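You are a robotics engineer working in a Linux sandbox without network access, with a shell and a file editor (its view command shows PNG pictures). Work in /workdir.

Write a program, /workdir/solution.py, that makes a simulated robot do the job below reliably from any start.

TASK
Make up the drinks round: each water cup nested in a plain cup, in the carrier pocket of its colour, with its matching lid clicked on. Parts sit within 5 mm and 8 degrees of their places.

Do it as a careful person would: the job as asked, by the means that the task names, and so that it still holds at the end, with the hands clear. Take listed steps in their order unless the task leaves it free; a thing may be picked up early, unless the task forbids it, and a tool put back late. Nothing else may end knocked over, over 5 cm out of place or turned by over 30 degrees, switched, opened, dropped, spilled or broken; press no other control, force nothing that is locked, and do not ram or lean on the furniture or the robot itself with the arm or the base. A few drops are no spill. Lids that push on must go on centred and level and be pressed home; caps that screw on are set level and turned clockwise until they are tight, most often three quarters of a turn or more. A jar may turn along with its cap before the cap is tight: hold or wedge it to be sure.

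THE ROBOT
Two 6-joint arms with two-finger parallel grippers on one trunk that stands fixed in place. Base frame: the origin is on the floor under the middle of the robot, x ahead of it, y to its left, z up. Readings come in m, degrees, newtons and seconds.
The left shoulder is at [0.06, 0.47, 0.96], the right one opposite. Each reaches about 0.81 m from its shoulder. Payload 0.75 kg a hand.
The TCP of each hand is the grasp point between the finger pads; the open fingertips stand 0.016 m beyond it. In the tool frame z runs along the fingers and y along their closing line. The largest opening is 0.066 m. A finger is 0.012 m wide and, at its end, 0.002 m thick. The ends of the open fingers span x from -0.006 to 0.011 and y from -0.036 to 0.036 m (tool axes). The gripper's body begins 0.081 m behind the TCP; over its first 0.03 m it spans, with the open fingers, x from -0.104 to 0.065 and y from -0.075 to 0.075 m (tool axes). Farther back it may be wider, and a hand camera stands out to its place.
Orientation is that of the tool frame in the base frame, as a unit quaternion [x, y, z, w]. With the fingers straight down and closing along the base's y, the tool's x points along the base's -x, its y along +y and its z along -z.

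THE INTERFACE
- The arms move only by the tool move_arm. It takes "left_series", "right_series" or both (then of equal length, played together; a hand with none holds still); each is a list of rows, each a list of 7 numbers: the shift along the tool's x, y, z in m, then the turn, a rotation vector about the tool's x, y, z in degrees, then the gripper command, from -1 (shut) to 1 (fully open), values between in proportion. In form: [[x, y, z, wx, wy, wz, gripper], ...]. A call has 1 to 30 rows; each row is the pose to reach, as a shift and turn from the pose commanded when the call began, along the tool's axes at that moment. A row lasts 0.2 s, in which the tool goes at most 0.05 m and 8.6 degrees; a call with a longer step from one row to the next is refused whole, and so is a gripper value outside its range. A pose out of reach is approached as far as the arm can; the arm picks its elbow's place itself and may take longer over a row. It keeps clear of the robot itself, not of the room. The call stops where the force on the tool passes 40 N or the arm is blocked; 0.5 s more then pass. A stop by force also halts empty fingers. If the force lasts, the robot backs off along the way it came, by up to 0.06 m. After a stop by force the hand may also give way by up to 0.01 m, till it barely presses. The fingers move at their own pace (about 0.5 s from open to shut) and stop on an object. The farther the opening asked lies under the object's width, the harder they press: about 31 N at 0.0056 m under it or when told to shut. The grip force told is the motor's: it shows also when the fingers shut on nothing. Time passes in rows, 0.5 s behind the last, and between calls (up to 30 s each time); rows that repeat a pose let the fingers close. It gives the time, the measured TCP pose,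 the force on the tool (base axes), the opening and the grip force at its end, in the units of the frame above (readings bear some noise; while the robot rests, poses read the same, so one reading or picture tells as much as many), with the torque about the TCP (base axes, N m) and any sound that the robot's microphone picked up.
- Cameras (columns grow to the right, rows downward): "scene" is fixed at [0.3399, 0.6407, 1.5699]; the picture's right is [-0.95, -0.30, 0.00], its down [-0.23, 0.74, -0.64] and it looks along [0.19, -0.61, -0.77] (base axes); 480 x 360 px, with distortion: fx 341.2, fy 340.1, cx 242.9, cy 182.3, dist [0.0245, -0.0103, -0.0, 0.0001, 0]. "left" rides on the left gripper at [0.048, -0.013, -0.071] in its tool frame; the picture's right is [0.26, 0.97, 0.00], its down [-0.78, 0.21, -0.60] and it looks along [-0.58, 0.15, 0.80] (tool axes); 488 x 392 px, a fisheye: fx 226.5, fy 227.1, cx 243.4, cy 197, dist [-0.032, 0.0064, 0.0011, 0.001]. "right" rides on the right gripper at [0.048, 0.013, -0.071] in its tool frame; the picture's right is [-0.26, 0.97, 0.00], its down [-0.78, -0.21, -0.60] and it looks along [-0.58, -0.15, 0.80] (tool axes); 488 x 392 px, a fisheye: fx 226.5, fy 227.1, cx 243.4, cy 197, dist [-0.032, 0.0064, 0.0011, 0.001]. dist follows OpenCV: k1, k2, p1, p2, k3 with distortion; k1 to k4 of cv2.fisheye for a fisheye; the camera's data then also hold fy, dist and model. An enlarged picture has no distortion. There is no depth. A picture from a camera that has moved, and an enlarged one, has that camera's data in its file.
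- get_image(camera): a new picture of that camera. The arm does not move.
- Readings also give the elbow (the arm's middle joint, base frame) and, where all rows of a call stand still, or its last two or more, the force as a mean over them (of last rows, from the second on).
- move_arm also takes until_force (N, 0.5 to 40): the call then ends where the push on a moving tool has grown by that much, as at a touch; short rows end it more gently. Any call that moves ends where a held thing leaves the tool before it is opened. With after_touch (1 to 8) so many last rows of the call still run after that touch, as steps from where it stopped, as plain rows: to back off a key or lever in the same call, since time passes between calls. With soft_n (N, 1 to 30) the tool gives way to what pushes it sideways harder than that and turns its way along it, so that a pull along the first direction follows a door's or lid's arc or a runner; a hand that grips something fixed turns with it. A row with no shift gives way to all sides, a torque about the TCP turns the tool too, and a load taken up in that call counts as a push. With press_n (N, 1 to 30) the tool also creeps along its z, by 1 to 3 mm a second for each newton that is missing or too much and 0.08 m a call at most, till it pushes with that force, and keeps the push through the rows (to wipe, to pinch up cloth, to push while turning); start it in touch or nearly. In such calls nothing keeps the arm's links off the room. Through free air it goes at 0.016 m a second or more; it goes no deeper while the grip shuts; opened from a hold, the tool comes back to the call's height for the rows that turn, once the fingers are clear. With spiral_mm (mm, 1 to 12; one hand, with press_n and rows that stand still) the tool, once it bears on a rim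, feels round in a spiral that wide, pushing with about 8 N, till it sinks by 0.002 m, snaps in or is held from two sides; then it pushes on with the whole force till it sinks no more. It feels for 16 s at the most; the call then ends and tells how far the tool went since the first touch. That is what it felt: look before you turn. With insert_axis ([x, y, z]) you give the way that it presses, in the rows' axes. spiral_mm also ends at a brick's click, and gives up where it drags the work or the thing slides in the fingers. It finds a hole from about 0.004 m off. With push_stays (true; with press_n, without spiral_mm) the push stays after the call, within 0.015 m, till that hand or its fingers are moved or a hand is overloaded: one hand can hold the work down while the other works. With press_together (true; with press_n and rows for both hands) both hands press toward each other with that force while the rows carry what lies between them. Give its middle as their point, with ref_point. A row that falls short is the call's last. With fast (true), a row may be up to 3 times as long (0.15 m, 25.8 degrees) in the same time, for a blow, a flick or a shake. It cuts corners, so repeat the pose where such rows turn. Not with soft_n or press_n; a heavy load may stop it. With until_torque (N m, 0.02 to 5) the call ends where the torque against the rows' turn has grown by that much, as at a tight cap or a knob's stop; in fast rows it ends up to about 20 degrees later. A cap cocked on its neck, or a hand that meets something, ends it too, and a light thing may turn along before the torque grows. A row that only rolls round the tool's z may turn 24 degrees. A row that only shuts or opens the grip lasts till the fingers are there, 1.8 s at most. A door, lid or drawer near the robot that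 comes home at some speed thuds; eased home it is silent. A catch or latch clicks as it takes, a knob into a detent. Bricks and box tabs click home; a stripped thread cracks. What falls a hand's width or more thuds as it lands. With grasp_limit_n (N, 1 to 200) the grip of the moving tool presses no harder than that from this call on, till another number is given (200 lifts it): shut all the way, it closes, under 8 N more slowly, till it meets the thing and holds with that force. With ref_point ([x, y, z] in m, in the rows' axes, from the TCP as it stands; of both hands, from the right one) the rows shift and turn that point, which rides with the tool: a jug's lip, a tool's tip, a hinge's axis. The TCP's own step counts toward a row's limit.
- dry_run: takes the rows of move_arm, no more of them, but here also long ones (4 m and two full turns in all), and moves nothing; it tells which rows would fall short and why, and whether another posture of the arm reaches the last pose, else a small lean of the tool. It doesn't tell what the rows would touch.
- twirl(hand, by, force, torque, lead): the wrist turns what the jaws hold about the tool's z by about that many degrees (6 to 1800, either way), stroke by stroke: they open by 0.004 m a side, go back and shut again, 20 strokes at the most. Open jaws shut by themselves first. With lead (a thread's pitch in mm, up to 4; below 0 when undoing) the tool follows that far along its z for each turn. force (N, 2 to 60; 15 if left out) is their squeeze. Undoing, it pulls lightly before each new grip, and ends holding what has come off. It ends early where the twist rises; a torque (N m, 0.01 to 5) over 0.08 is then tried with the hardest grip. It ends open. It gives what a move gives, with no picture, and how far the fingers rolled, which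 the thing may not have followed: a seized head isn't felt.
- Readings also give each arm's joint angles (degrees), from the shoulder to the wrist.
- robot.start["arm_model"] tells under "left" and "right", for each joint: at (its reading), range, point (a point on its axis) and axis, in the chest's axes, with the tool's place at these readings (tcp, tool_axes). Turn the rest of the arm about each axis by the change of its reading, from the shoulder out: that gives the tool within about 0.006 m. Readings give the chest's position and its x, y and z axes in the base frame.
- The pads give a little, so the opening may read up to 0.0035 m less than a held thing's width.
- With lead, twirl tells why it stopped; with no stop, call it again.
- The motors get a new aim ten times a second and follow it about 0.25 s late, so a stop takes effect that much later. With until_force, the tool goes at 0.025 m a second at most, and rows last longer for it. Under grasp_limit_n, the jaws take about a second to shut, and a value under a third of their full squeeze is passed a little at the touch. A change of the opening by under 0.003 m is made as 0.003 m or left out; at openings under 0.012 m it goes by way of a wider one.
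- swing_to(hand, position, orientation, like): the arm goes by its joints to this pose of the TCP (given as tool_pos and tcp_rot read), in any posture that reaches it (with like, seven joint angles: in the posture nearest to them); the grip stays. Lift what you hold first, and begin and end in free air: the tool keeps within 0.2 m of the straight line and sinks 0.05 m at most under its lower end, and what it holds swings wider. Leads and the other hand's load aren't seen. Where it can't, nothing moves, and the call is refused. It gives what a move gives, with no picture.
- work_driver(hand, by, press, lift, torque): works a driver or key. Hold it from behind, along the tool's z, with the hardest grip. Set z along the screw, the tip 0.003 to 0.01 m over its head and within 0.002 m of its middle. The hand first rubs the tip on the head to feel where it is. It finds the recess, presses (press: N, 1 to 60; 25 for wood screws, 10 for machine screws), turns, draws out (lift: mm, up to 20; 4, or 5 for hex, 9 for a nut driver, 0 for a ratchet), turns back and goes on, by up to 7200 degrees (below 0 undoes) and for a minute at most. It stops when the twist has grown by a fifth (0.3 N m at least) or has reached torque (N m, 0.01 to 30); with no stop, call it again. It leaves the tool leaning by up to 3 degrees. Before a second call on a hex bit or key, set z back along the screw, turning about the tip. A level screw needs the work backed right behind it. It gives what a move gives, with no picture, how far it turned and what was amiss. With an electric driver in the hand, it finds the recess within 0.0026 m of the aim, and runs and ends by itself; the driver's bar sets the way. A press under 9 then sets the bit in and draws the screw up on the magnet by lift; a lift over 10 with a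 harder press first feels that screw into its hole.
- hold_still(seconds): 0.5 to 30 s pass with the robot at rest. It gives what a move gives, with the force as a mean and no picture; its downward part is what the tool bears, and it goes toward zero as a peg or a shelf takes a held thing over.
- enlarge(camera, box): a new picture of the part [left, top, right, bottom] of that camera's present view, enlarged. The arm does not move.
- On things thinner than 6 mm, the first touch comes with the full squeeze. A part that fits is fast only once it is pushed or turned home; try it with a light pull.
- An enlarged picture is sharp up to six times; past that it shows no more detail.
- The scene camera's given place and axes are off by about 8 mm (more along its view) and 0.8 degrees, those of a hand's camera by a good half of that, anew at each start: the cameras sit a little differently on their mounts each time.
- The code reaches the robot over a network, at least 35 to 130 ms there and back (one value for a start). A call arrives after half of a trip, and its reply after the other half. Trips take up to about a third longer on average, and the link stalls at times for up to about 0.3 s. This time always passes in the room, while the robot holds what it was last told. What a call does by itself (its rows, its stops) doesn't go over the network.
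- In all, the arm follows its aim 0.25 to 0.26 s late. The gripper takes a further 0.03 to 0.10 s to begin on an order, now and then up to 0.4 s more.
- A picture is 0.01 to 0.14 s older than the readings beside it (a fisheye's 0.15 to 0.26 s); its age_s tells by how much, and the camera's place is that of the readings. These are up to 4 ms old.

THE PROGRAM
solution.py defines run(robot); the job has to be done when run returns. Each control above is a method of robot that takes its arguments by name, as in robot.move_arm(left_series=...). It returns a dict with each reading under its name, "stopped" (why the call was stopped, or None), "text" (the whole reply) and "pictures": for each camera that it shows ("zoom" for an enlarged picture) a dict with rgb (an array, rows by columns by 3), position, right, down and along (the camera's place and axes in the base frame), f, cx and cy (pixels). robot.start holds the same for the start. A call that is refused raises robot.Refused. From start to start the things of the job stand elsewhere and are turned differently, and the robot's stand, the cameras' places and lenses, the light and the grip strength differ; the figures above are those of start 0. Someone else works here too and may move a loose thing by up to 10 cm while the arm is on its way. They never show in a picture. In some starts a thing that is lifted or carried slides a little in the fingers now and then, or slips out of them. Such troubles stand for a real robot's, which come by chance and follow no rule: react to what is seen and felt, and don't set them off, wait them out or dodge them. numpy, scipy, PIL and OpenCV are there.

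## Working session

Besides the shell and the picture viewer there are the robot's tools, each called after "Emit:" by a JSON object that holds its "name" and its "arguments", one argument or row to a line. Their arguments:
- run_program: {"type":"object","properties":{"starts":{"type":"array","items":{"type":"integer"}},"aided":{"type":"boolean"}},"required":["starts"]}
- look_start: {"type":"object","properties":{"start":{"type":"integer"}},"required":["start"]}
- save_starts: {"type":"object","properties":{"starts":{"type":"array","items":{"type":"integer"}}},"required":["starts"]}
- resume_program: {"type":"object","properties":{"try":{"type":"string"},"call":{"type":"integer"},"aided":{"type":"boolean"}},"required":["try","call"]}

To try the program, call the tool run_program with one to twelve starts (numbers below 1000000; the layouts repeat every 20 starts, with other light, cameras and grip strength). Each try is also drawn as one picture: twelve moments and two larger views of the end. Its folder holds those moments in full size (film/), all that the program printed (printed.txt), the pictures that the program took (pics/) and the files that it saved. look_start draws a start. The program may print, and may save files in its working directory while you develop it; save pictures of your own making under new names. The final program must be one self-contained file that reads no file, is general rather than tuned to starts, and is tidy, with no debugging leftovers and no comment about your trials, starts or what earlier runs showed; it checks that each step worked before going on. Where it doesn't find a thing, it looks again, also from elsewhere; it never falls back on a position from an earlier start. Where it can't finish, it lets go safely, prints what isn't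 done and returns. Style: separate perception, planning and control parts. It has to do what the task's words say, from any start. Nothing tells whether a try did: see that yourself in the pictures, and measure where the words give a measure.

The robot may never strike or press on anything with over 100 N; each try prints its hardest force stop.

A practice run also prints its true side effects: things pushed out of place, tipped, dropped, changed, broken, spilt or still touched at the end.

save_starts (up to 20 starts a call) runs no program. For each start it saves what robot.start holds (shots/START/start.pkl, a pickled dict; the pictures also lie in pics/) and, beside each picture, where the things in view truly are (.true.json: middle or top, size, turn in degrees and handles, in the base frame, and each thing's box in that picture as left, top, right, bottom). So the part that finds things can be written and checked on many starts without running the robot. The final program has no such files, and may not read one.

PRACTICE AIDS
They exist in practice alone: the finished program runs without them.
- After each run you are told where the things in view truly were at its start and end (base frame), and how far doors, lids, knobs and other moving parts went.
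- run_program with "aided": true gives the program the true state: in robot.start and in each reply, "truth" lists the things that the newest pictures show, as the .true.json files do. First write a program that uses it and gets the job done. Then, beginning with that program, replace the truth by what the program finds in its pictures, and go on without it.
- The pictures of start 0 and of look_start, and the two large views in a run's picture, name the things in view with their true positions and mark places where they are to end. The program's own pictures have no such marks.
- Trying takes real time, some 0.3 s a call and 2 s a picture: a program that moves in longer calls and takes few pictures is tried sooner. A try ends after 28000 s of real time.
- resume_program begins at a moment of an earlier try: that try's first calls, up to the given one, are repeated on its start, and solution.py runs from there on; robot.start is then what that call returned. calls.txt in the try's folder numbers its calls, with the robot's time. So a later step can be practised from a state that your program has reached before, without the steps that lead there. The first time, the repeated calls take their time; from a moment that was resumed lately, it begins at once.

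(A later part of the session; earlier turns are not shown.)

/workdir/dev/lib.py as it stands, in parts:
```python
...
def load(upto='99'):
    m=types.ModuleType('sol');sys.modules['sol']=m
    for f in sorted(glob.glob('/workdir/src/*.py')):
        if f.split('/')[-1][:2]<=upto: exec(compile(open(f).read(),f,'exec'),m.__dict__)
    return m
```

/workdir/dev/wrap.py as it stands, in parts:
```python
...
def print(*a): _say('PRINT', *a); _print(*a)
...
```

```bash
cd /workdir; ls -lt dev | head -40; for f in dev/e5.py dev/e6.py dev/e7.py; do echo "== $f"; grep -v '^$' $f | tail -22 | cut -c1-220; done
```

```text
total 176
-rw-r--r-- 1 agent agent 2763 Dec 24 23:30 e8.py
-rw-r--r-- 1 agent agent  831 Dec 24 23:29 z7.py
-rw-r--r-- 1 agent agent 1116 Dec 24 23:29 z6.py
-rw-r--r-- 1 agent agent  607 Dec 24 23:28 z5.py
-rw-r--r-- 1 agent agent 2652 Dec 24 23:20 e7.py
-rw-r--r-- 1 agent agent  734 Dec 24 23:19 z4.py
-rw-r--r-- 1 agent agent 1951 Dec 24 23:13 e6.py
-rw-r--r-- 1 agent agent  674 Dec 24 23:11 z3.py
-rw-r--r-- 1 agent agent 1401 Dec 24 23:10 z2.py
-rw-r--r-- 1 agent agent  496 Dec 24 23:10 z1.py
-rw-r--r-- 1 agent agent 6702 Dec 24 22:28 wrap.py
-rw-r--r-- 1 agent agent 1584 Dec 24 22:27 ev.py
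-rw-r--r-- 1 agent agent 1411 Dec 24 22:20 e5.py
-rw-r--r-- 1 agent agent 1317 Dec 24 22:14 e4.py
-rw-r--r-- 1 agent agent  451 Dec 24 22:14 build.py
-rw-r--r-- 1 agent agent  491 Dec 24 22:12 g1.py
-rw-r--r-- 1 agent agent 1430 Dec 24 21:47 e3.py
-rw-r--r-- 1 agent agent 1216 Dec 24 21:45 k1.py
-rw-r--r-- 1 agent agent 1246 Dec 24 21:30 e2.py
-rw-r--r-- 1 agent agent 1602 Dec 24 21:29 z.py
-rw-r--r-- 1 agent agent  527 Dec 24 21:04 ed.py
-rw-r--r-- 1 agent agent  537 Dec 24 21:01 e1.py
-rw-r--r-- 1 agent agent 1293 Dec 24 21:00 rl.py
-rw-r--r-- 1 agent agent  674 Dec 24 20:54 q3.py
-rw-r--r-- 1 agent agent  673 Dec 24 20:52 q2.py
-rw-r--r-- 1 agent agent 2093 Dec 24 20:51 q1.py
-rw-r--r-- 1 agent agent 2378 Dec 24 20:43 p1.py
-rw-r--r-- 1 agent agent  940 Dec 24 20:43 draw.py
-rw-r--r-- 1 agent agent  329 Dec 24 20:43 lib.py
-rw-r--r-- 1 agent agent  732 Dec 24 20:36 t8.py
-rw-r--r-- 1 agent agent 3120 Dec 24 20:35 t7.py
-rw-r--r-- 1 agent agent 1788 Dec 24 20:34 t6.py
-rw-r--r-- 1 agent agent 1828 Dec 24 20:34 t5.py
-rw-r--r-- 1 agent agent 2893 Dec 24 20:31 t4.py
-rw-r--r-- 1 agent agent 2268 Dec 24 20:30 t3.py
-rw-r--r-- 1 agent agent 9190 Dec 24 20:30 trk0.py
-rw-r--r-- 1 agent agent  793 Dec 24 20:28 t2.py
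-rw-r--r-- 1 agent agent 2263 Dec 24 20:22 xbase.py
-rw-r--r-- 1 agent agent 1313 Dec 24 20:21 t1.py
== dev/e5.py
    job.find_carrier(); job.survey(); scene=job.scene
    def sf(arm,w):
        try: arm.set_fingers(w); return ''
        except Setback: return '!'
    for (ask,lim) in ((52,4),(49,4),(0,2.5),(52,7)):
      for _ in range(3):
       try:
        job.survey()
        thing=sorted([t for t in scene.loose if str(t)=='plain cup' and not hasattr(t,'used')],key=lambda t:t.pose.p[0])[0]
        P=Planner(scene,thing,0); T=np.array([P.rate(h,thing.pose) for h in HANDS]); h,ti,sp=np.unravel_index(T.argmin(),T.shape)
        arm=job.use(HANDS[h]); arm.grip=Pose([0,0,0]).spun(TURNS[sp])@P.grips[ti]; arm.fingers=OPENING; yaw=thing.pose.yaw
        goal=lambda:Pose(thing.pose.p).spun(yaw)
        job.hover(arm,goal()); job.sight(arm,thing); job.steer(arm,thing,goal,.024,2*ROUGH); job.steer(arm,thing,goal,0,1.5*CLOSE)
        out=[]; globals()['GRIP_FORCE']=lim; k=arm.hand; thing.used=1
        for rep in range(5):
            st=sf(arm,ask/1000); a=arm.reply; r=R.hold_still(seconds=1.0)
            out.append('%.1f/%.1f%s,%.1f/%.1f%s'%(a[k+'_opening']*1e3,a[k+'_finger_force'],st,r[k+'_opening']*1e3,r[k+'_finger_force'],a.get('heard') or r.get('heard') or ''))
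            sf(arm,OPENING)
            if 'crack' in out[-1]: break
        print(ask,lim,' '.join(out))
        arm.rise(carrying_height(scene)); break
       except Setback as e: print(e); arm.rise(carrying_height(scene))
== dev/e6.py
def _raw(arm, poses, **kw):
    try: arm.send(poses, **kw); s = ''
    except Setback as e: s = 'S'
    return '%.1f/%.1f%s%s' % (arm.opening * 1000, arm.reply[arm.hand + '_finger_force'], s, '!' + arm.reply['heard'] if arm.reply.get('heard') else '')
def fresh(job, R):
    for _ in range(8):
        if job.attempt(job.find_carrier) is True: break
    job.survey(); cups = [t for t in job.scene.loose if str(t) == 'plain cup']; series = []
    configs = [(40, 3), (40, 1), (56, 200), (40, 3), (55, 10), (0, 2)]
    for k, (ask, lim) in enumerate(configs):
        thing = cups[k % len(cups)]; job.scene.allow_slide(thing, .002)
        got = job.attempt(_prepare, job, thing)
        if not isinstance(got, tuple): job.recover(); continue
        arm, goal = got; still = arm.chain.forward(arm.q - arm.lag(arm.q, 0))[0]
        arm.send([still] * 2); arm.fingers = ask / 1000; t0 = R.t
        out = [_raw(arm, [still.shifted([0, 0, .0003])], grasp_limit_n=lim), 't%.1f' % (R.t - t0)]; pics = []
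        for i in range(16):
            p = dict(R.get_image(camera=arm.hand)['pictures'][arm.hand]); p['rgb'] = cv2.imencode('.png', np.asarray(p['rgb']))[1]; pics.append(p)
        for i in range(4): out += [_raw(arm, [still]), 't%.1f' % (R.t - t0)]
        series.append((ask, lim, arm.body.mount, pics, out)); _print(ask, lim, *out)
        arm.set_fingers(OPENING); arm.rise(carrying_height(job.scene))
    open('series.pkl', 'wb').write(_dumps(series))
== dev/e7.py
        arm, goal = got; vs = ['A', 'B', 'C', 'D', 'E']; random.shuffle(vs)
        for v in vs:
            job.scene.allow_slide(thing, .002)
            if job.attempt(job.steer, arm, thing, goal, 0, 1.5 * CLOSE): break
            still = arm.chain.forward(arm.q - arm.lag(arm.q, 0))[0]; g = goal()
            def rows(asks, lim):
                arm.send([still] * 2); arm.fingers = asks[-1] / 1000
                arm.read(R.move_arm(**{arm.hand + '_series': [[0] * 6 + [a / 33 - 1] for a in asks]}, grasp_limit_n=lim))
                if arm.reply['stopped']: arm.command, arm.in_step = tool_reading(arm.reply, arm.hand), False; raise Setback(arm.reply['stopped'])
            if v == 'A': out = [_try(arm, arm.set_fingers, .056, 200)]
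            if v == 'B': out = [_try(arm, rows, [56] * 10, 200)]
            if v == 'C': out = [_try(arm, rows, [62.5] * 2 + [59.2] * 3 + [56] * 5, 200)]
            if v == 'D': out = [_try(arm, rows, [55] * 10, 10)]
            if v == 'E': out = [_try(arm, rows, [53] * 5 + [56.5] * 5, 200)]
            out.append(_try(arm, arm.reach, g.shifted(.04 * UP), .06))
            if not arm.in_step: out.append('r' + _try(arm, arm.resync))
            out.append(_try(arm, arm.reach, g.shifted(.08 * UP), .06))
            out.append(_try(arm, arm.reach, g.shifted(.02 * UP), .06))
            if not arm.in_step: out.append('r' + _try(arm, arm.resync))
            out.append(_try(arm, arm.reach, g))
            _print(v, *out); _try(arm, arm.set_fingers, OPENING)
        arm.rise(carrying_height(job.scene))
```

```bash
cd /workdir; cat dev/wrap.py; cat dev/build.py; sed -n 1,60p runs/019_start26/calls.txt | cut -c1-200 | tail -30
```

```text
# ---------------- development wrapper (not part of the final program) ----------------
import io, pickle, time, traceback, os
np.set_printoptions(precision=1, suppress=True, linewidth=220)
class _P(pickle.Pickler):
    def persistent_id(s, o):
        if isinstance(o, _Robot): return ('robot', '')
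        if isinstance(o, type) and o.__name__ == 'Refused': return ('refused', '')
        if isinstance(o, type) and globals().get(o.__name__) is o and o.__module__ == Pose.__module__: return ('class', o.__name__)
class _U(pickle.Unpickler):
    robot = None
    def persistent_load(s, k): return s.robot if k[0] == 'robot' else getattr(s.robot, 'Refused', KeyError) if k[0] == 'refused' else globals()[k[1]]
    def find_class(s, m, n): return getattr(s.robot, 'Refused', KeyError) if n == 'Refused' else super().find_class(m, n)
def _dumps(o):
    f = io.BytesIO(); _P(f).dump(o); return f.getvalue()
def _loads(b, robot=None):
    u = _U(io.BytesIO(b)); u.robot = robot; o = u.load(); job = o[0] if isinstance(o, tuple) else o
    for t in job.scene.things + [a.held for a in job.arms.values() if a.held]:
        if not hasattr(t, 'clicked'): t.clicked = False
    return o
_LOG, _LOOKS, _CALLS, _CHECK = [], [], [], {}
def _say(*a): _LOG.append(' '.join(str(x) for x in a))
_print = print
def print(*a): _say('PRINT', *a); _print(*a)
class _Robot:
    def __init__(s, r):
        s.r, s.start, s.Refused, s.n, s.truth, s.t = r, r.start, r.Refused, 0, None, 0
    def __getattr__(s, name):
        if name.startswith('__'): raise AttributeError(name)
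        def call(**kw):
            s.n += 1; r = getattr(s.r, name)(**kw); s.t = r.get('time_s', s.t)
            if name == 'get_image': s.pic = r['pictures'][kw['camera']]; s.truth = r.get('truth')
            _CALLS.append((s.n, name, kw, {k: v for k, v in r.items() if k not in ('pictures', 'text')}))
            odd = {k: v for k, v in r.items() if not k.startswith(('left_', 'right_', 'chest', 'left joints allow', 'right joints allow')) and k not in ('text', 'pictures', 'truth', 'time_s', 'taken') and v is not None}
            if odd: _say('   #%d ODD' % s.n, {k: v for k, v in odd.items() if not k.startswith('stopped in')})
            return r
        return call
def _short(t): return ''.join(w[0] for w in str(t).split()) if t.kind != 'carrier' else 'C'
def _radial(arm, v):
    a = bearing(arm.frame.p - arm.chain.shoulder); return turn(UP * -a) @ v
def _wrap(cls, name):
    def deco(f):
        g = getattr(cls, name); setattr(cls, name, lambda s, *a, **k: f(g, s, *a, **k))
    return deco
@_wrap(Arm, 'follow')
def _(g, s, path):
    q0 = s.q.copy()
    try: g(s, path)
    finally:
        d = s.frame_at(path[-1]).twist_to(s.frame)
        _say('   #%d %s move n%d err' % (s.robot.n, s.hand[0], len(path)), _radial(s, d[:3]) * 1000, _radial(s, d[3:]) / DEG, 'want', np.round((path[-1] - q0) / DEG, 2).tolist(), 'miss', np.round((s.q - path[-1]) / DEG, 2).tolist(), 'F', s.reply[s.hand + '_ft_force'])
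@_wrap(Arm, 'set_fingers')
def _(g, s, o, *a):
    f = s.frame; g(s, o, *a)
    _say('   #%d fingers %.3f -> %.4f force %s drift' % (s.robot.n, o, s.opening, s.reply[s.hand + '_finger_force']), _radial(s, s.frame.p - f.p) * 1000)
@_wrap(Arm, 'push')
def _(g, s, q, f):
    g(s, q, f); d = s.frame_at(q).twist_to(s.frame)
    _say('   #%d push %d' % (s.robot.n, f), _radial(s, d[:3]) * 1000, _radial(s, d[3:]) / DEG, 'F', _radial(s, np.array(s.reply[s.hand + '_ft_force'])), 'op', s.opening)
@_wrap(Job, 'look')
def _(g, s, arm):
    state, t0, f0, g0 = _dumps(s), time.time(), arm.body.tool(arm.q)[0], arm.grip
    try: return g(s, arm)
    finally:
        R = arm.robot; pic = dict(R.pic); pic['rgb'] = cv2.imencode('.png', np.asarray(pic['rgb']))[1]
        _LOOKS.append(dict(n=R.n, hand=arm.hand, state=state, pic=pic, truth=R.truth))
        d = f0.twist_to(arm.body.tool(arm.q)[0]); held = ''
        if arm.held:
            e = (f0 @ g0.inverse()).twist_to(f0 @ arm.grip.inverse())
            held = 'HELD %.2f sq%.3f %s %s' % (arm.held.match or 0, arm.held.squeeze, _radial(arm, e[:3]) * 1000, _radial(arm, e[3:]) / DEG)
        _say('  #%d LOOK%d %s t%.0f' % (R.n, len(_LOOKS) - 1, arm.hand[0], R.t), _radial(arm, d[:3]) * 1000, _radial(arm, d[3:]) / DEG, held,
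             ' '.join('%s:%.0f' % (_short(t), 100 * t.match) for t in s.scene.things if t.match is not None),
             'MISSING %d' % len(s.scene.missing([a.held for a in s.arms.values() if a.held])) if s.scene.missing([a.held for a in s.arms.values() if a.held]) else '')
@_wrap(Job, 'steer')
def _(g, s, arm, mark, goal, h, tol):
    g(s, arm, mark, goal, h, tol); d = goal().shifted(h * UP).twist_to(arm.frame)
    _say('  steered z%.3f' % (goal().p[2] + h), _radial(arm, d[:3]) * 1000, _radial(arm, d[3:]) / DEG, 'q', arm.q / DEG)
@_wrap(Job, 'take')
def _(g, s, p):
    _say('TAKE', p.hand, p.thing, p.thing.pose.p * 1000, 'pocket', p.pocket, 'tilt %.0f cost %.1f' % (np.degrees(np.arccos(-p.grip.R[2, 2])), p.cost)); g(s, p)
@_wrap(Job, 'deliver')
def _(g, s, p):
    t, pocket = p.thing, p.pocket; _say(' DELIVER', t); g(s, p)
    st = s.scene.stacks[pocket]
    if t in st:
        d = s.scene.seat(pocket, st.index(t)).twist_to(t.pose); _say(' SEATED', t, d[:3] * 1000, d[3:] / DEG, t.match, t.pose.p * 1000)
@_wrap(Job, 'step')
def _(g, s):
    R = s.arms['left'].robot; _CHECK[R.n] = _dumps((s, None, None)); _say('STEP at call', R.n); return g(s)
@_wrap(Job, 'recover')
def _(g, s, *a):
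    s._n = getattr(s, '_n', 0) + 1
    if s._n > MAX_SETBACKS: raise RuntimeError('too many setbacks')
    return g(s, *a)
MAX_SETBACKS = 10
_run = run
def run(robot):
    R = _Robot(robot); t0 = time.time()
    try:
        if RESUME:
            R.n = RESUME[1]
            D = pickle.load(open('/workdir/runs/%s/dev.pkl' % RESUME[0], 'rb'))
            if R.n in D['check']: job, hand, pocket = _loads(D['check'][R.n], R)
            else:
                L = [L for L in D['looks'] if L['n'] == R.n + 1][0]; job, hand, pocket = _loads(L['state'], R), L['hand'], None
            experiment(job, hand, pocket, R)
        elif 'fresh' in globals(): fresh(Job(R), R)
        else: _run(R)
    except BaseException as e:
        if type(e).__name__ in ('KeyboardInterrupt', 'SystemExit'): raise
        _say(traceback.format_exc()); _print(traceback.format_exc()[-500:])
    finally:
        _print('calls', R.n, 'looks', len(_LOOKS), 'robot time', R.t, 'wall %.0f' % (time.time() - t0))
        open('log.txt', 'w').write('\n'.join(_LOG) + '\n')
        pickle.dump(dict(looks=_LOOKS, calls=_CALLS, check=_CHECK, truth=robot.start.get('truth')), open('dev.pkl', 'wb'))
def experiment(job, hand, pocket, R):
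    job.carry_out()
RESUME = None
import sys,glob
s=''.join(open(f).read() for f in sorted(glob.glob('/workdir/src/*.py')))
if sys.argv[1:2]!=['final']:
    s+=open('/workdir/dev/wrap.py').read()
    if len(sys.argv)==2: s+=open(sys.argv[1]).read()
    if len(sys.argv)>2: s+='RESUME = (%r, %s)\n'%(sys.argv[1],sys.argv[2])
    if len(sys.argv)>3: s+=open(sys.argv[3]).read()
compile(s,'solution.py','exec');open('/workdir/solution.py','w').write(s);print(len(s.splitlines()),'lines')
31 54.6 s get_image
32 54.7 s get_image
33 57.4 s move_arm
34 59.8 s move_arm
35 60.6 s swing_to
36 60.6 s get_image
37 63.6 s move_arm
38 65.8 s move_arm
39 67.1 s move_arm
40 67.2 s get_image
41 67.3 s get_image
42 69.4 s move_arm
43 71.8 s move_arm
44 72.6 s swing_to
45 72.6 s get_image
46 75.6 s move_arm
47 77.7 s move_arm
48 79.1 s move_arm
49 79.1 s get_image
50 79.4 s get_image
51 82.2 s move_arm
52 84.5 s move_arm
53 85.3 s swing_to
54 85.4 s get_image
55 88.4 s move_arm
56 90.5 s move_arm
57 91.9 s move_arm
58 91.9 s get_image
59 93.4 s move_arm
60 93.4 s get_image
```

```bash
cd /workdir; cat dev/ed.py; cat > dev/z8.py <<'E'
import pickle,glob,numpy as np
class U(pickle.Unpickler):
    def persistent_load(s,k): return None
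F=[];G=[]
for r in sorted(glob.glob('/workdir/runs/019_*')):
    D=pickle.load(open(r+'/dev.pkl','rb'))
    for n,name,kw,rep in D['calls']:
        if name!='move_arm': continue
        for h in ('left','right'):
            if h+'_series' in kw:
                g=(kw[h+'_series'][-1][6]+1)*33
                if g>65: F.append(rep[h+'_finger_force'])
                elif abs(g-55)<.1: G.append(rep[h+'_finger_force'])
print(np.unique(F,return_counts=True)); print(np.unique(G,return_counts=True))
D=pickle.load(open(r+'/dev.pkl','rb'))
for n,name,kw,rep in D['calls']:
    if rep.get('stopped'): print({k:v for k,v in rep.items() if not k.startswith(('left','right','chest','truth'))}); break
E
python3 dev/z8.py; cat src/10_perception.py
```

```text
def sub(p,*pairs):
    import glob
    p=glob.glob('/workdir/src/'+p+'*')[0] if p[0].isdigit() else '/workdir/dev/'+p;s=open(p).read()
    for a,b in zip(pairs[::2],pairs[1::2]):
        assert s.count(a)==1,(p,a,s.count(a));s=s.replace(a,b)
    open(p,'w').write(s)
def cut(p,a,b,new):
    import glob
    p=glob.glob('/workdir/src/'+p+'*')[0] if p[0].isdigit() else '/workdir/dev/'+p;s=open(p).read()
    assert s.count(a)==1,(a,s.count(a));i=s.index(a);j=s.index(b,i) if b else len(s)
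    open(p,'w').write(s[:i]+new+s[j:])
(array([0. , 0.1, 0.2, 0.3]), array([346, 350,  40,   1]))
(array([0. , 0.1, 0.2, 0.6, 0.7, 0.8, 0.9, 1. , 1.1, 1.2, 1.3, 1.4, 1.5,
       1.6, 1.7, 1.8, 1.9, 2. , 2.1, 2.3, 2.4, 2.5, 2.6]), array([ 9, 11,  1,  2,  4,  7, 19, 14, 22, 23, 39, 30, 26, 35, 27, 22, 16,
        9,  8,  2,  3,  1,  1]))
{'stopped': 'stopped in row 8 (left hand): the held thing left the tool; the commanded pose is now the measured one', 'time_s': 49.8, 'stopped in row 8 (left hand)': 'the held thing left the tool; the commanded pose is now the measured one'}
# ======================================================================================
# Perception: pictures, outlines of the parts, fitting, finding, and the map of the scene
# ======================================================================================

CHANNELS = ("white", "light", "dark") + COLOURS
HUES = {"red": 0, "yellow": 44, "green": 135, "blue": 218}
# Shares of an outline's points that lie on edges in the picture.
CERTAIN, CONFIRMED, DOUBTFUL, REFUTED = 0.72, 0.55, 0.4, 0.3


class Picture:
    """One picture of a hand camera, with the camera's pose as it is believed to be."""

    def __init__(self, data):
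        self.focal = np.array([data["f"], data["fy"]])
        self.centre = np.array([data["cx"], data["cy"]])
        self.distortion = data["dist"]
        axes = np.array([data["right"], data["down"], data["along"]]).T
        self.pose = Pose(data["position"], Rotation.from_matrix(axes).as_matrix())
        rgb = cv2.GaussianBlur(np.asarray(data["rgb"], np.float32), (0, 0), 0.7)
        self.rgb = rgb * (150 / max(np.percentile(rgb.mean(2), 85), 20)).astype(np.float32)
        r, g, b = cv2.split(self.rgb)
        # Each channel falls from the inside of its kind of outline to the outside.
        self.channels = [self.rgb.min(2), self.rgb.mean(2), -self.rgb.max(2),
                         r - 1.4 * g, 1.5 * (g - r), b - r, (r + g) / 2 - 1.5 * b]
        rows, columns = np.indices(r.shape)
        self.clear = np.hypot(columns - self.centre[0], rows - self.centre[1]) < 1.03 * data["f"]
        self.clear[:4] = self.clear[-4:] = self.clear[:, :4] = self.clear[:, -4:] = False

    def pixels(self, points):
        local = (points - self.pose.p) @ self.pose.R
        radius = np.hypot(local[..., 0], local[..., 1]) + 1e-12
        angle = np.minimum(np.arctan2(radius, local[..., 2]), 1.6)
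        bent = angle * np.polyval([*self.distortion[::-1], 1], angle ** 2)
        return local[..., :2] * (bent / radius)[..., None] * self.focal + self.centre

    def slopes(self, points, normals):
        """How fast the points' pixels move along `normals` as the points move along x, y, z."""
        here = self.pixels(points)
        return np.stack([((self.pixels(points + step) - here) * normals).sum(1)
                         for step in np.eye(3) * 1e-5], 1) / 1e-5

    @staticmethod
    def sample(image, pixels):
        grid = np.atleast_3d(pixels[None] if pixels.ndim == 2 else pixels).astype(np.float32)
        values = cv2.remap(image, grid, None, cv2.INTER_LINEAR, borderMode=cv2.BORDER_REPLICATE)
        return values[0] if pixels.ndim == 2 else values

    def is_clear(self, pixels):
        index = np.rint(np.clip(pixels, 0, np.array(self.clear.shape[::-1]) - 1)).astype(int)
        return self.clear[index[..., 1], index[..., 0]]

    def mask_fingers(self, tool, opening):
        covered = np.zeros(self.clear.shape, np.uint8)
        blade = np.array([TIP_FRONT, TIP_BACK, FINGER_HEEL, FINGER_KNEE])
        for side in (-1, 1):
            for corners in (blade, np.vstack([blade[2:], FINGER_ROOT])):
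                hull = self.pixels(tool @ on_finger(corners, side, opening))
                cv2.fillConvexPoly(covered, cv2.convexHull(np.rint(hull).astype(np.int32)), 1)
        self.clear &= cv2.dilate(covered, np.ones((9, 9), np.uint8)) == 0

    def colour_at(self, points):
        """The colour that shows at most of the points; None if there is no clear answer."""
        labels = colour_labels(self.sample(self.rgb, self.pixels(points))[None])
        shares = {colour: mask.mean() for colour, mask in labels.items()}
        best = max(COLOURS, key=shares.get)
        if shares[best] > 0.4:
            return best
        return "white" if shares["white"] > 0.85 and shares[best] < 0.05 else None


def colour_labels(rgb):
    """For each colour of the parts, and for the tray, where a float image shows it."""
    hue, saturation, value = cv2.split(cv2.cvtColor(rgb, cv2.COLOR_RGB2HSV))

    def near(middle, spread):
        return (np.abs((hue - middle + 180) % 360 - 180) < spread) & (value > 14)

    return {"red": near(HUES["red"] - 4, 14) & (saturation > 0.5),
            "yellow": near(HUES["yellow"], 14) & (saturation > 0.62),
            "green": near(HUES["green"], 40) & (saturation > 0.3),
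            "blue": near(HUES["blue"], 25) & (saturation > 0.42),
            "white": (saturation < 0.33) & (value > 30),
            "tray": near(18, 16) & (saturation > 0.2) & (saturation < 0.62)}


class Outline:
    """Points on visible edges, each with the edge's direction, its outward side and channel."""

    def __init__(self):
        self.rows = np.zeros((0, 13))

    def add(self, points, along, outward, channel, spacing, keep=True, spread=0.0, any_change=0.0):
        """`spread`: by how many pixels blur pushes this kind of edge outward.  `any_change`: how
        much a change of colour in any sense counts, for edges that depend on light and backdrop."""
        rows = np.empty((len(points), 13))
        rows[:, :3], rows[:, 3:6], rows[:, 6:9] = points, along, outward
        rows[:, 9:] = CHANNELS.index(channel), spacing, spread, any_change
        self.rows = np.vstack([self.rows, rows[np.broadcast_to(keep, len(rows))]])

    def add_disc(self, centre, radius, channel, count, side=1):
        radial = ring(count)
        self.add(centre + radius * radial, np.cross(UP, radial), side * radial, channel,
                 2 * math.pi * radius / count)

    def add_ridge(self, eye, radius, height, below, above, channel, keep=True, any_change=0.0):
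        """Where a circle between two faces, with these (outward, upward) normals, is a horizon."""
        radial = ring(56)
        points, along = radius * radial + height * UP, np.cross(UP, radial)
        sight = unit(eye - points)
        first, second = (radial * face[0] + UP * face[1] for face in (below, above))
        outward = np.cross(along, sight)
        outward *= np.sign((outward * (first + second)).sum(1))[:, None]
        horizon = (first * sight).sum(1) * (second * sight).sum(1) < 0
        keep = keep(points) if callable(keep) else keep
        self.add(points, along, outward, channel, 2 * math.pi * radius / 56, horizon & keep,
                 any_change=any_change)

    def place(self, pose):
        self.rows[:, :9] = (self.rows[:, :9].reshape(-1, 3) @ pose.R.T).reshape(-1, 9)
        self.rows[:, :3] += pose.p
        return self


def behind_cone(points, eye, low, high):
    """Which points an upright cone, from (radius, height) `low` to `high`, hides from `eye`."""
    sight = eye - points
    rise = np.where(np.abs(sight[:, 2]) < 1e-9, 1e-9, sight[:, 2])
    ends = np.sort([(low[1] - points[:, 2]) / rise, (high[1] - points[:, 2]) / rise], axis=0)
    enter, leave = np.maximum(ends[0], 0), np.minimum(ends[1], 1)
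    flare = (high[0] - low[0]) / (high[1] - low[1])
    radius, growth = low[0] + flare * (points[:, 2] - low[1]), flare * sight[:, 2]
    a = (sight[:, :2] ** 2).sum(1) - growth ** 2
    b = (points[:, :2] * sight[:, :2]).sum(1) - radius * growth
    c = (points[:, :2] ** 2).sum(1) - radius ** 2
    t = np.array([enter, leave, np.clip(-b / np.maximum(a, 1e-12), enter, leave)])
    return (enter < leave) & ((a * t * t + 2 * b * t + c).min(0) < 0)


def behind(thing, points, eye):
    """Which points the thing, taken a little larger than it is, hides from `eye`."""
    points, eye = thing.local(points), thing.local(eye)
    if thing.kind == "cup":
        return behind_cone(points, eye, (CUP_FOOT + 0.001, -0.001), (CUP_MOUTH + 0.001, 0.063))
    if thing.kind == "lid":
        return (behind_cone(points, eye, (LID_RADIUS + 0.001, -0.001), (LID_RADIUS, 0.007))
                | behind_cone(points, eye, (BOSS_RADIUS + 0.001, 0), (BOSS_RADIUS + 0.001, 0.018)))
    half = np.array([CARRIER_HALF + 0.002, CARRIER_HALF + 0.002, CARRIER_HEIGHT + 0.001])
    sight = np.where(np.abs(eye - points) < 1e-9, 1e-9, eye - points)
    enter, leave = np.sort([(-half - points) / sight, (half - points) / sight], axis=0)
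    return np.maximum(enter.max(1), 0) < np.minimum(leave.min(1), 1)


def cup_outline(colour, eye):
    outline, radial = Outline(), ring(64)
    along, bead = np.cross(UP, radial), RIM_RADIUS * radial + (CUP_HEIGHT - RIM_BEAD) * UP
    outward = unit(np.cross(along, eye - bead))
    outward *= np.sign((outward * radial).sum(1))[:, None]
    outline.add(bead + RIM_BEAD * outward, along, outward, "white", 0.003, spread=0.4,
                any_change=0.3 if colour else 0.0)
    if colour is None:
        return outline

    def beside_rim(points):
        return ~behind_cone(points, eye, (0.0315, 0.059), (0.0315, CUP_HEIGHT))

    flare, shaded = (CUP_MOUTH - CUP_FOOT) / CUP_HEIGHT, 0.7 if colour == "white" else 0.0
    outline.add_ridge(eye, CUP_FOOT, 0, (0, -1), (1, -flare), colour, beside_rim, shaded)
    cosine = (CUP_FOOT + flare * eye[2]) / max(np.hypot(*eye[:2]), 1e-6)
    if abs(cosine) < 0.95:
        for side in (-1, 1):
            out = turn(UP * (bearing(eye) + side * math.acos(cosine)))[:, 0]
            points = CUP_FOOT * out + np.outer(np.linspace(0.002, 0.058, 17), flare * out + UP)
            outline.add(points, flare * out + UP, out, colour, 0.0035, beside_rim(points),
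                        any_change=shaded)
    return outline


def lid_outline(colour, eye):
    def beside_boss(points):
        return ~behind_cone(points, eye, (BOSS_RADIUS + 0.001, 0.007), (BOSS_RADIUS + 0.001, 0.018))

    def beside_flange(points):
        return ~behind_cone(3 * points - 2 * eye, eye, (0.0335, 0), (0.0315, FLANGE_HEIGHT))

    outline, shoulder = Outline(), (0.83, 0.55)
    outline.add_ridge(eye, LID_RADIUS, 0, (0, -1), (1, 0), colour, beside_boss)
    outline.add_ridge(eye, LID_RADIUS, SKIRT_HEIGHT, (1, 0), shoulder, colour, beside_boss)
    outline.add_ridge(eye, FLANGE_RADIUS, FLANGE_HEIGHT, shoulder, (0, 1), colour, beside_boss)
    outline.add_ridge(eye, BOSS_RADIUS, LID_HEIGHT, (1, 0), (0, 1), colour, beside_flange)
    radial = ring(48)
    points = BOSS_RADIUS * radial + LID_HEIGHT * UP
    facing = (unit(eye - points) * radial).sum(1) > 0.15
    outline.add(points, np.cross(UP, radial), radial, "light", 0.003, facing)
    return outline


def carrier_outline(colours, eye):
    outline, top = Outline(), CARRIER_HEIGHT * UP
    if eye[2] < CARRIER_HEIGHT + 0.02:
        return outline
    for corner, colour, out in zip(CORNERS, colours, ring(4)):
        outline.add_disc(POCKET_OFFSET * corner + top, POCKET_RADIUS, "light", 36, side=-1)
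        if colour:
            outline.add_disc(DOT_OFFSET * corner + top, DOT_RADIUS, colour, 18)
        along = np.cross(UP, out)
        points = CARRIER_HALF * (out + np.outer(np.linspace(-0.95, 0.95, 30), along)) + top
        outline.add(points, along, out, "light", 0.006)
    return outline


def finger_outline(opening):
    outline = Outline()
    for side in (-1, 1):
        front, back, heel, knee = on_finger(
            np.array([TIP_FRONT, TIP_BACK, FINGER_HEEL, FINGER_KNEE]), side, opening)
        slant = on_finger(np.array([0.0103, -0.0006, 0.0155]), side, opening)
        for start, end, inner, shares in ((front, back, heel, np.linspace(0.2, 0.8, 6)),
                                          (back, heel, knee, np.linspace(0.05, 0.95, 24)),
                                          (slant, knee, heel, np.linspace(0.05, 0.9, 18))):
            points = start + np.outer(shares, end - start)
            outline.add(points, unit(end - start), unit(points - inner), "dark", 0.003)
    return outline


def visible_outline(picture, thing, others):
    eye = thing.local(picture.pose.p)
    draw = {"cup": cup_outline, "lid": lid_outline, "carrier": carrier_outline}[thing.kind]
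    outline = draw(thing.colour, eye)
    outline.place(Pose(thing.pose.p, thing.pose.R @ thing.shape))
    outline.rows = outline.rows[picture.is_clear(picture.pixels(outline.rows[:, :3]))]
    for other in others:
        if other is not thing and len(outline.rows):
            outline.rows = outline.rows[~behind(other, outline.rows[:, :3], picture.pose.p)]
    return outline


class Edges:
    """For each point of an outline, the best edge in the picture within `reach` pixels."""

    def __init__(self, picture, outline, reach):
        rows = outline.rows
        self.points = rows[:, :3]
        pixels = picture.pixels(self.points)
        along = (picture.pixels(self.points + 1e-5 * rows[:, 3:6]) - pixels) / 1e-5
        outward = picture.pixels(self.points + 1e-5 * rows[:, 6:9]) - pixels
        normals = unit(along[:, ::-1] * [1, -1])
        normals *= np.sign((normals * outward).sum(1))[:, None]
        steps = np.arange(-reach - 1, reach + 1.1, 0.5)
        lines = pixels[:, None] + normals[:, None] * steps[:, None]
        profiles = np.zeros(lines.shape[:2])
        for channel in np.unique(rows[:, 9]):
            chosen = rows[:, 9] == channel
            profiles[chosen] = picture.sample(picture.channels[int(channel)], lines[chosen])
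        fall = (profiles[:, :-4] - profiles[:, 4:]) / 2
        chosen = rows[:, 12] > 0
        if chosen.any():
            colours = picture.sample(picture.rgb, lines[chosen])
            change = np.abs(colours[:, :-4] - colours[:, 4:]).max(2) / 2
            fall[chosen] = np.maximum(fall[chosen], rows[chosen, 12:] * change)
        before, here, after, steps = fall[:, :-2], fall[:, 1:-1], fall[:, 2:], steps[3:-3]
        peaks = (here >= before) & (here > after) & (here > 2.5)
        merit = peaks * np.sqrt(np.abs(here)) * np.exp(-(steps / reach) ** 2)
        best = np.arange(len(rows)), merit.argmax(1)
        a, b, c = before[best], here[best], after[best]
        self.offsets = steps[best[1]] + 0.25 * (a - c) / np.minimum(a - 2 * b + c, -1e-6)
        self.found = merit[best] > 0
        self.offsets = np.where(self.found, self.offsets - rows[:, 11], 0)
        # Points that crowd together in the picture count for less.
        self.extents = np.minimum(np.linalg.norm(along, axis=1) * rows[:, 10] / 4, 1)
        self.weights = self.found * np.clip(b / 8, 0, 1) * self.extents
        self.slopes = picture.slopes(self.points, normals)

    def jacobian(self, origin):
        """How the points move along their normals under a twist about `origin`."""
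        return np.hstack([self.slopes, np.cross(self.points - origin, self.slopes)])

    def match(self, least=12):
        """The share of the outline that lies on edges; None if too little of it is in view."""
        if self.extents.sum() < least:
            return None
        return float(self.extents @ (self.found & (np.abs(self.offsets) < 1.2)) / self.extents.sum())


def robust_step(jacobian, offsets, weights, prior, so_far, reach):
    """One outlier-tolerant Gauss-Newton step, and the information that the estimate then has."""
    step, scale = np.zeros(len(prior)), max(reach / 4, 0.7)
    for _ in range(5):
        trust = weights / (1 + ((offsets - jacobian @ step) / scale) ** 2) / max(scale, 1) ** 2
        information = prior + jacobian.T @ (jacobian * trust[:, None])
        step = np.linalg.solve(information, jacobian.T @ (trust * offsets) - prior @ so_far)
    return step, information


def fit_thing(picture, thing, spread, others=(), reaches=(8, 8, 5, 5, 3, 3, 3)):
    """Move one thing onto its edges, within the standard deviations `spread` of its twist.
    For a pinched thing, the squeeze is fitted too."""
    prior, so_far = np.diag(np.r_[spread, 0.02] ** -2.0), np.zeros(7)
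    for reach in reaches:
        edges = Edges(picture, visible_outline(picture, thing, others), reach)
        line = thing.pose.R @ thing.pinch
        by_squeeze = (edges.slopes @ line) * ((thing.pose.p - edges.points) @ line)
        step, _ = robust_step(np.c_[edges.jacobian(thing.pose.p), by_squeeze], edges.offsets,
                              edges.weights, prior, so_far, reach)
        thing.pose, thing.squeeze = thing.pose.moved(step[:6]), thing.squeeze + step[6]
        so_far += step
    thing.match = Edges(picture, visible_outline(picture, thing, others), 3).match()
    return thing.match or 0.0


def fit_mount(picture, mount, opening):
    """The camera's true pose in the tool frame, from the fingers' edges, and how well they fit."""
    prior, so_far = np.diag(np.r_[[0.004] * 3, [0.2 * DEG] * 3] ** -2.0), np.zeros(6)
    picture.pose, outline = mount, finger_outline(opening)
    for reach in (30, 30, 20, 20, 12, 12, 8, 5, 3, 3, 3):
        edges = Edges(picture, outline, reach)
        step, _ = robust_step(-edges.jacobian(picture.pose.p), edges.offsets, edges.weights,
                              prior, so_far, reach)
        picture.pose, so_far = picture.pose.moved(step), so_far + step
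    return picture.pose, Edges(picture, outline, 3).match()


def seek_thing(picture, thing, spread, others, starts=((0, 0, 0),)):
    """Fit a thing that may have shifted, from each of the `starts`, and keep the best fit."""
    believed, fits = (thing.pose, thing.squeeze), []
    for start in starts:
        for reaches in ((8, 8, 5, 5, 3, 3, 3), (24, 24, 16, 16, 10, 8, 5, 3, 3)):
            thing.pose, thing.squeeze = believed[0].shifted(start), believed[1]
            match = fit_thing(picture, thing, spread, others, reaches)
            if match > CERTAIN:
                return True
            fits.append((match, (thing.pose, thing.squeeze)))
    thing.match, best = max(fits, key=lambda fit: fit[0])
    thing.pose, thing.squeeze = best if thing.match >= CONFIRMED else believed
    return thing.match >= CONFIRMED


def in_sight(picture, points, others):
    seen = picture.is_clear(picture.pixels(points))
    for other in others:
        seen &= ~behind(other, points, picture.pose.p)
    return seen


def read_colour(picture, thing, others):
    """Fill in the colour of a cup's wall, or of the carrier's dots, where the picture shows it."""
    others = [other for other in others if other is not thing]
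    if thing.kind == "carrier":
        for i, corner in enumerate(CORNERS):
            points = thing.pose @ (DOT_OFFSET * corner + CARRIER_HEIGHT * UP + 0.004 * ring(8))
            if thing.colour[i] is None and in_sight(picture, points, others).all():
                colour = picture.colour_at(points)
                thing.colour[i] = colour if colour in COLOURS else None
    elif thing.colour is None:
        eye, radial = thing.pose.inverse() @ picture.pose.p, np.tile(ring(36), (6, 1))
        share = np.repeat(np.linspace(0.12, 0.85, 6), 36)[:, None]
        points = (CUP_FOOT + share * (CUP_MOUTH - CUP_FOOT)) * radial + share * CUP_HEIGHT * UP
        facing = (unit(eye - points) * (radial - 0.125 * UP)).sum(1) > 0.17
        points = thing.pose @ points[facing]
        points = points[in_sight(picture, points, others)]
        if len(points) >= 20:
            thing.colour = picture.colour_at(points)


def read_sip_hole(picture, lid, others):
    """Turn the lid's frame so that its x axis points at the sip hole, if that shows."""
    radial = ring(120)
    rings = [lid.pose @ ((SIP_RADIUS + d) * radial + LID_HEIGHT * UP) for d in (-0.001, 0, 0.001)]
    seen = in_sight(picture, rings[1], [other for other in others if other is not lid])
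    sight = (picture.pose.p - lid.top) @ lid.pose.R
    if seen.mean() < 0.5 or sight[2] < 0.2 * np.linalg.norm(sight):
        return
    paint = np.mean([picture.sample(picture.channels[CHANNELS.index(lid.colour)],
                                    picture.pixels(points)) for points in rings], axis=0)
    bare = seen * (1 - paint / max(np.median(paint[seen]), 1))
    around = radial @ radial[bare.argmax()] > math.cos(24 * DEG)
    if bare.max() > 0.55 and seen[around].all():
        direction = np.maximum(bare - 0.3, 0)[around] @ radial[around]
        lid.pose = lid.pose.spun(bearing(direction))


class TopView:
    """The picture redrawn as seen from above on a level plane, for finding parts by template."""

    CELL, MARGIN = 0.0015, 90

    def __init__(self, picture, height, others):
        eye = picture.pose.p
        axis = np.arange(-0.36, 0.36, self.CELL)
        self.points = np.stack(np.broadcast_arrays(eye[0] + axis[:, None], eye[1] + axis, height), 2)
        self.picture, self.pixels = picture, picture.pixels(self.points)
        distance = np.hypot(axis[:, None], axis)
        self.seen = picture.is_clear(self.pixels) & (distance < 2.2 * (eye[2] - height))
        for other in others:
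            self.seen[self.seen] = ~behind(other, self.points[self.seen], eye)

    def layer(self, image):
        """The image on the plane, with a border, and NaN where the plane is not in view."""
        values = np.where(self.seen, self.picture.sample(np.float32(image), self.pixels), np.nan)
        return self.bordered(values)

    def bordered(self, values):
        return np.pad(np.float32(values), self.MARGIN, constant_values=np.nan)

    def at(self, layer, offset):
        i, j = np.rint(offset[:2] / self.CELL).astype(int) + self.MARGIN
        return layer[i:i + len(self.seen), j:j + len(self.seen)]

    @staticmethod
    def average(terms, least=0.55):
        """The mean of the terms that are in view, or NaN where too few of them are."""
        total, count, number = 0, 0, 0
        for term in terms:
            total, count, number = total + np.nan_to_num(term), count + ~np.isnan(term), number + 1
        return np.where(count >= least * number, total / np.maximum(count, 1), np.nan)

    def peaks(self, score, least, most):
        score = np.nan_to_num(score)
        for _ in range(most):
            index = np.unravel_index(score.argmax(), score.shape)
            if score[index] < least:
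                return
            yield index
            score[np.linalg.norm(self.points - self.points[index], axis=2) < 0.03] = 0


def cup_candidates(picture, others):
    view = TopView(picture, TRAY_Z + CUP_HEIGHT - RIM_BEAD, others)
    white = view.layer(picture.channels[0])
    bead = view.layer(cv2.dilate(picture.channels[0], np.ones((2, 2), np.uint8)))
    score = view.average(
        np.clip(view.at(bead, RIM_RADIUS * out) - np.maximum(
            view.at(white, 0.0345 * out), view.at(white, 0.0245 * out) - 8), 0, 25) / 25
        for out in ring(28))
    for index in view.peaks(score, 0.5, 10):
        yield Thing("cup", None, standing(view.points[index]))


def lid_candidates(picture, others, colours):
    view, labels = TopView(picture, TRAY_Z + 0.009, others), colour_labels(picture.rgb)
    tray = view.layer(labels["tray"])
    on_tray = view.average((view.at(tray, 0.048 * out) for out in ring(16)), 0.25) > 0.3
    for colour in colours:
        paint = view.layer(labels[colour])
        inside = view.average(view.at(paint, r * out) for r in (0.012, 0.027) for out in ring(12))
        outside = view.average((view.at(paint, 0.038 * out) for out in ring(16)), 0.4)
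        for index in view.peaks(cv2.blur(np.nan_to_num((inside - outside) * on_tray), (3, 3)), 0.6, 2):
            yield Thing("lid", colour, standing(view.points[index]))


def carrier_candidates(picture, others):
    view, labels = TopView(picture, TRAY_Z + CARRIER_HEIGHT, others), colour_labels(picture.rgb)
    light = view.layer(picture.channels[1])
    paint = view.layer(np.any([labels[colour] for colour in COLOURS], axis=0))

    def step(inside, outside):
        return np.clip(view.at(light, inside) - view.at(light, outside), 0, 15) / 15

    dot = view.average(np.maximum(view.at(paint, 0.004 * out) - view.at(paint, 0.014 * out), 0)
                       for out in ring(8))
    dot = view.bordered(cv2.dilate(np.float32(np.nan_to_num(dot)), np.ones((5, 5), np.uint8)))
    pocket = view.average(step(0.033 * out, 0.025 * out) for out in ring(16))
    pocket = view.bordered(np.nan_to_num(pocket))
    yaws, scores = np.arange(0, 90, 3) * DEG, []
    for yaw in yaws:
        corners, sides = CORNERS @ turn(UP * yaw).T, ring(4) @ turn(UP * yaw).T
        score = sum(view.at(dot, DOT_OFFSET * c) + view.at(pocket, POCKET_OFFSET * c) for c in corners)
        border = view.average((step(0.089 * out + d * np.cross(UP, out), 0.099 * out + d * np.cross(UP, out))
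                               for out in sides for d in (-0.06, 0, 0.06)), 0.3)
        scores.append(score + 2 * border)
    scores = np.nan_to_num(scores)
    for index in view.peaks(scores.max(0), 3.0, 3):
        yaw = yaws[scores[:, index[0], index[1]].argmax()]
        yield Thing("carrier", [None] * 4, standing(view.points[index], yaw))


def find_carrier(picture, others):
    """The carrier where it shows in the picture, or None."""
    spread = np.r_[[0.01] * 3, 3 * DEG, 3 * DEG, 5 * DEG]
    for carrier in carrier_candidates(picture, others):
        match = fit_thing(picture, carrier, spread, others, (9, 9, 9, 7, 5, 5, 3, 3))
        read_colour(picture, carrier, others)
        if match > CONFIRMED and sum(colour is not None for colour in carrier.colour) >= 2:
            return carrier
    return None
```

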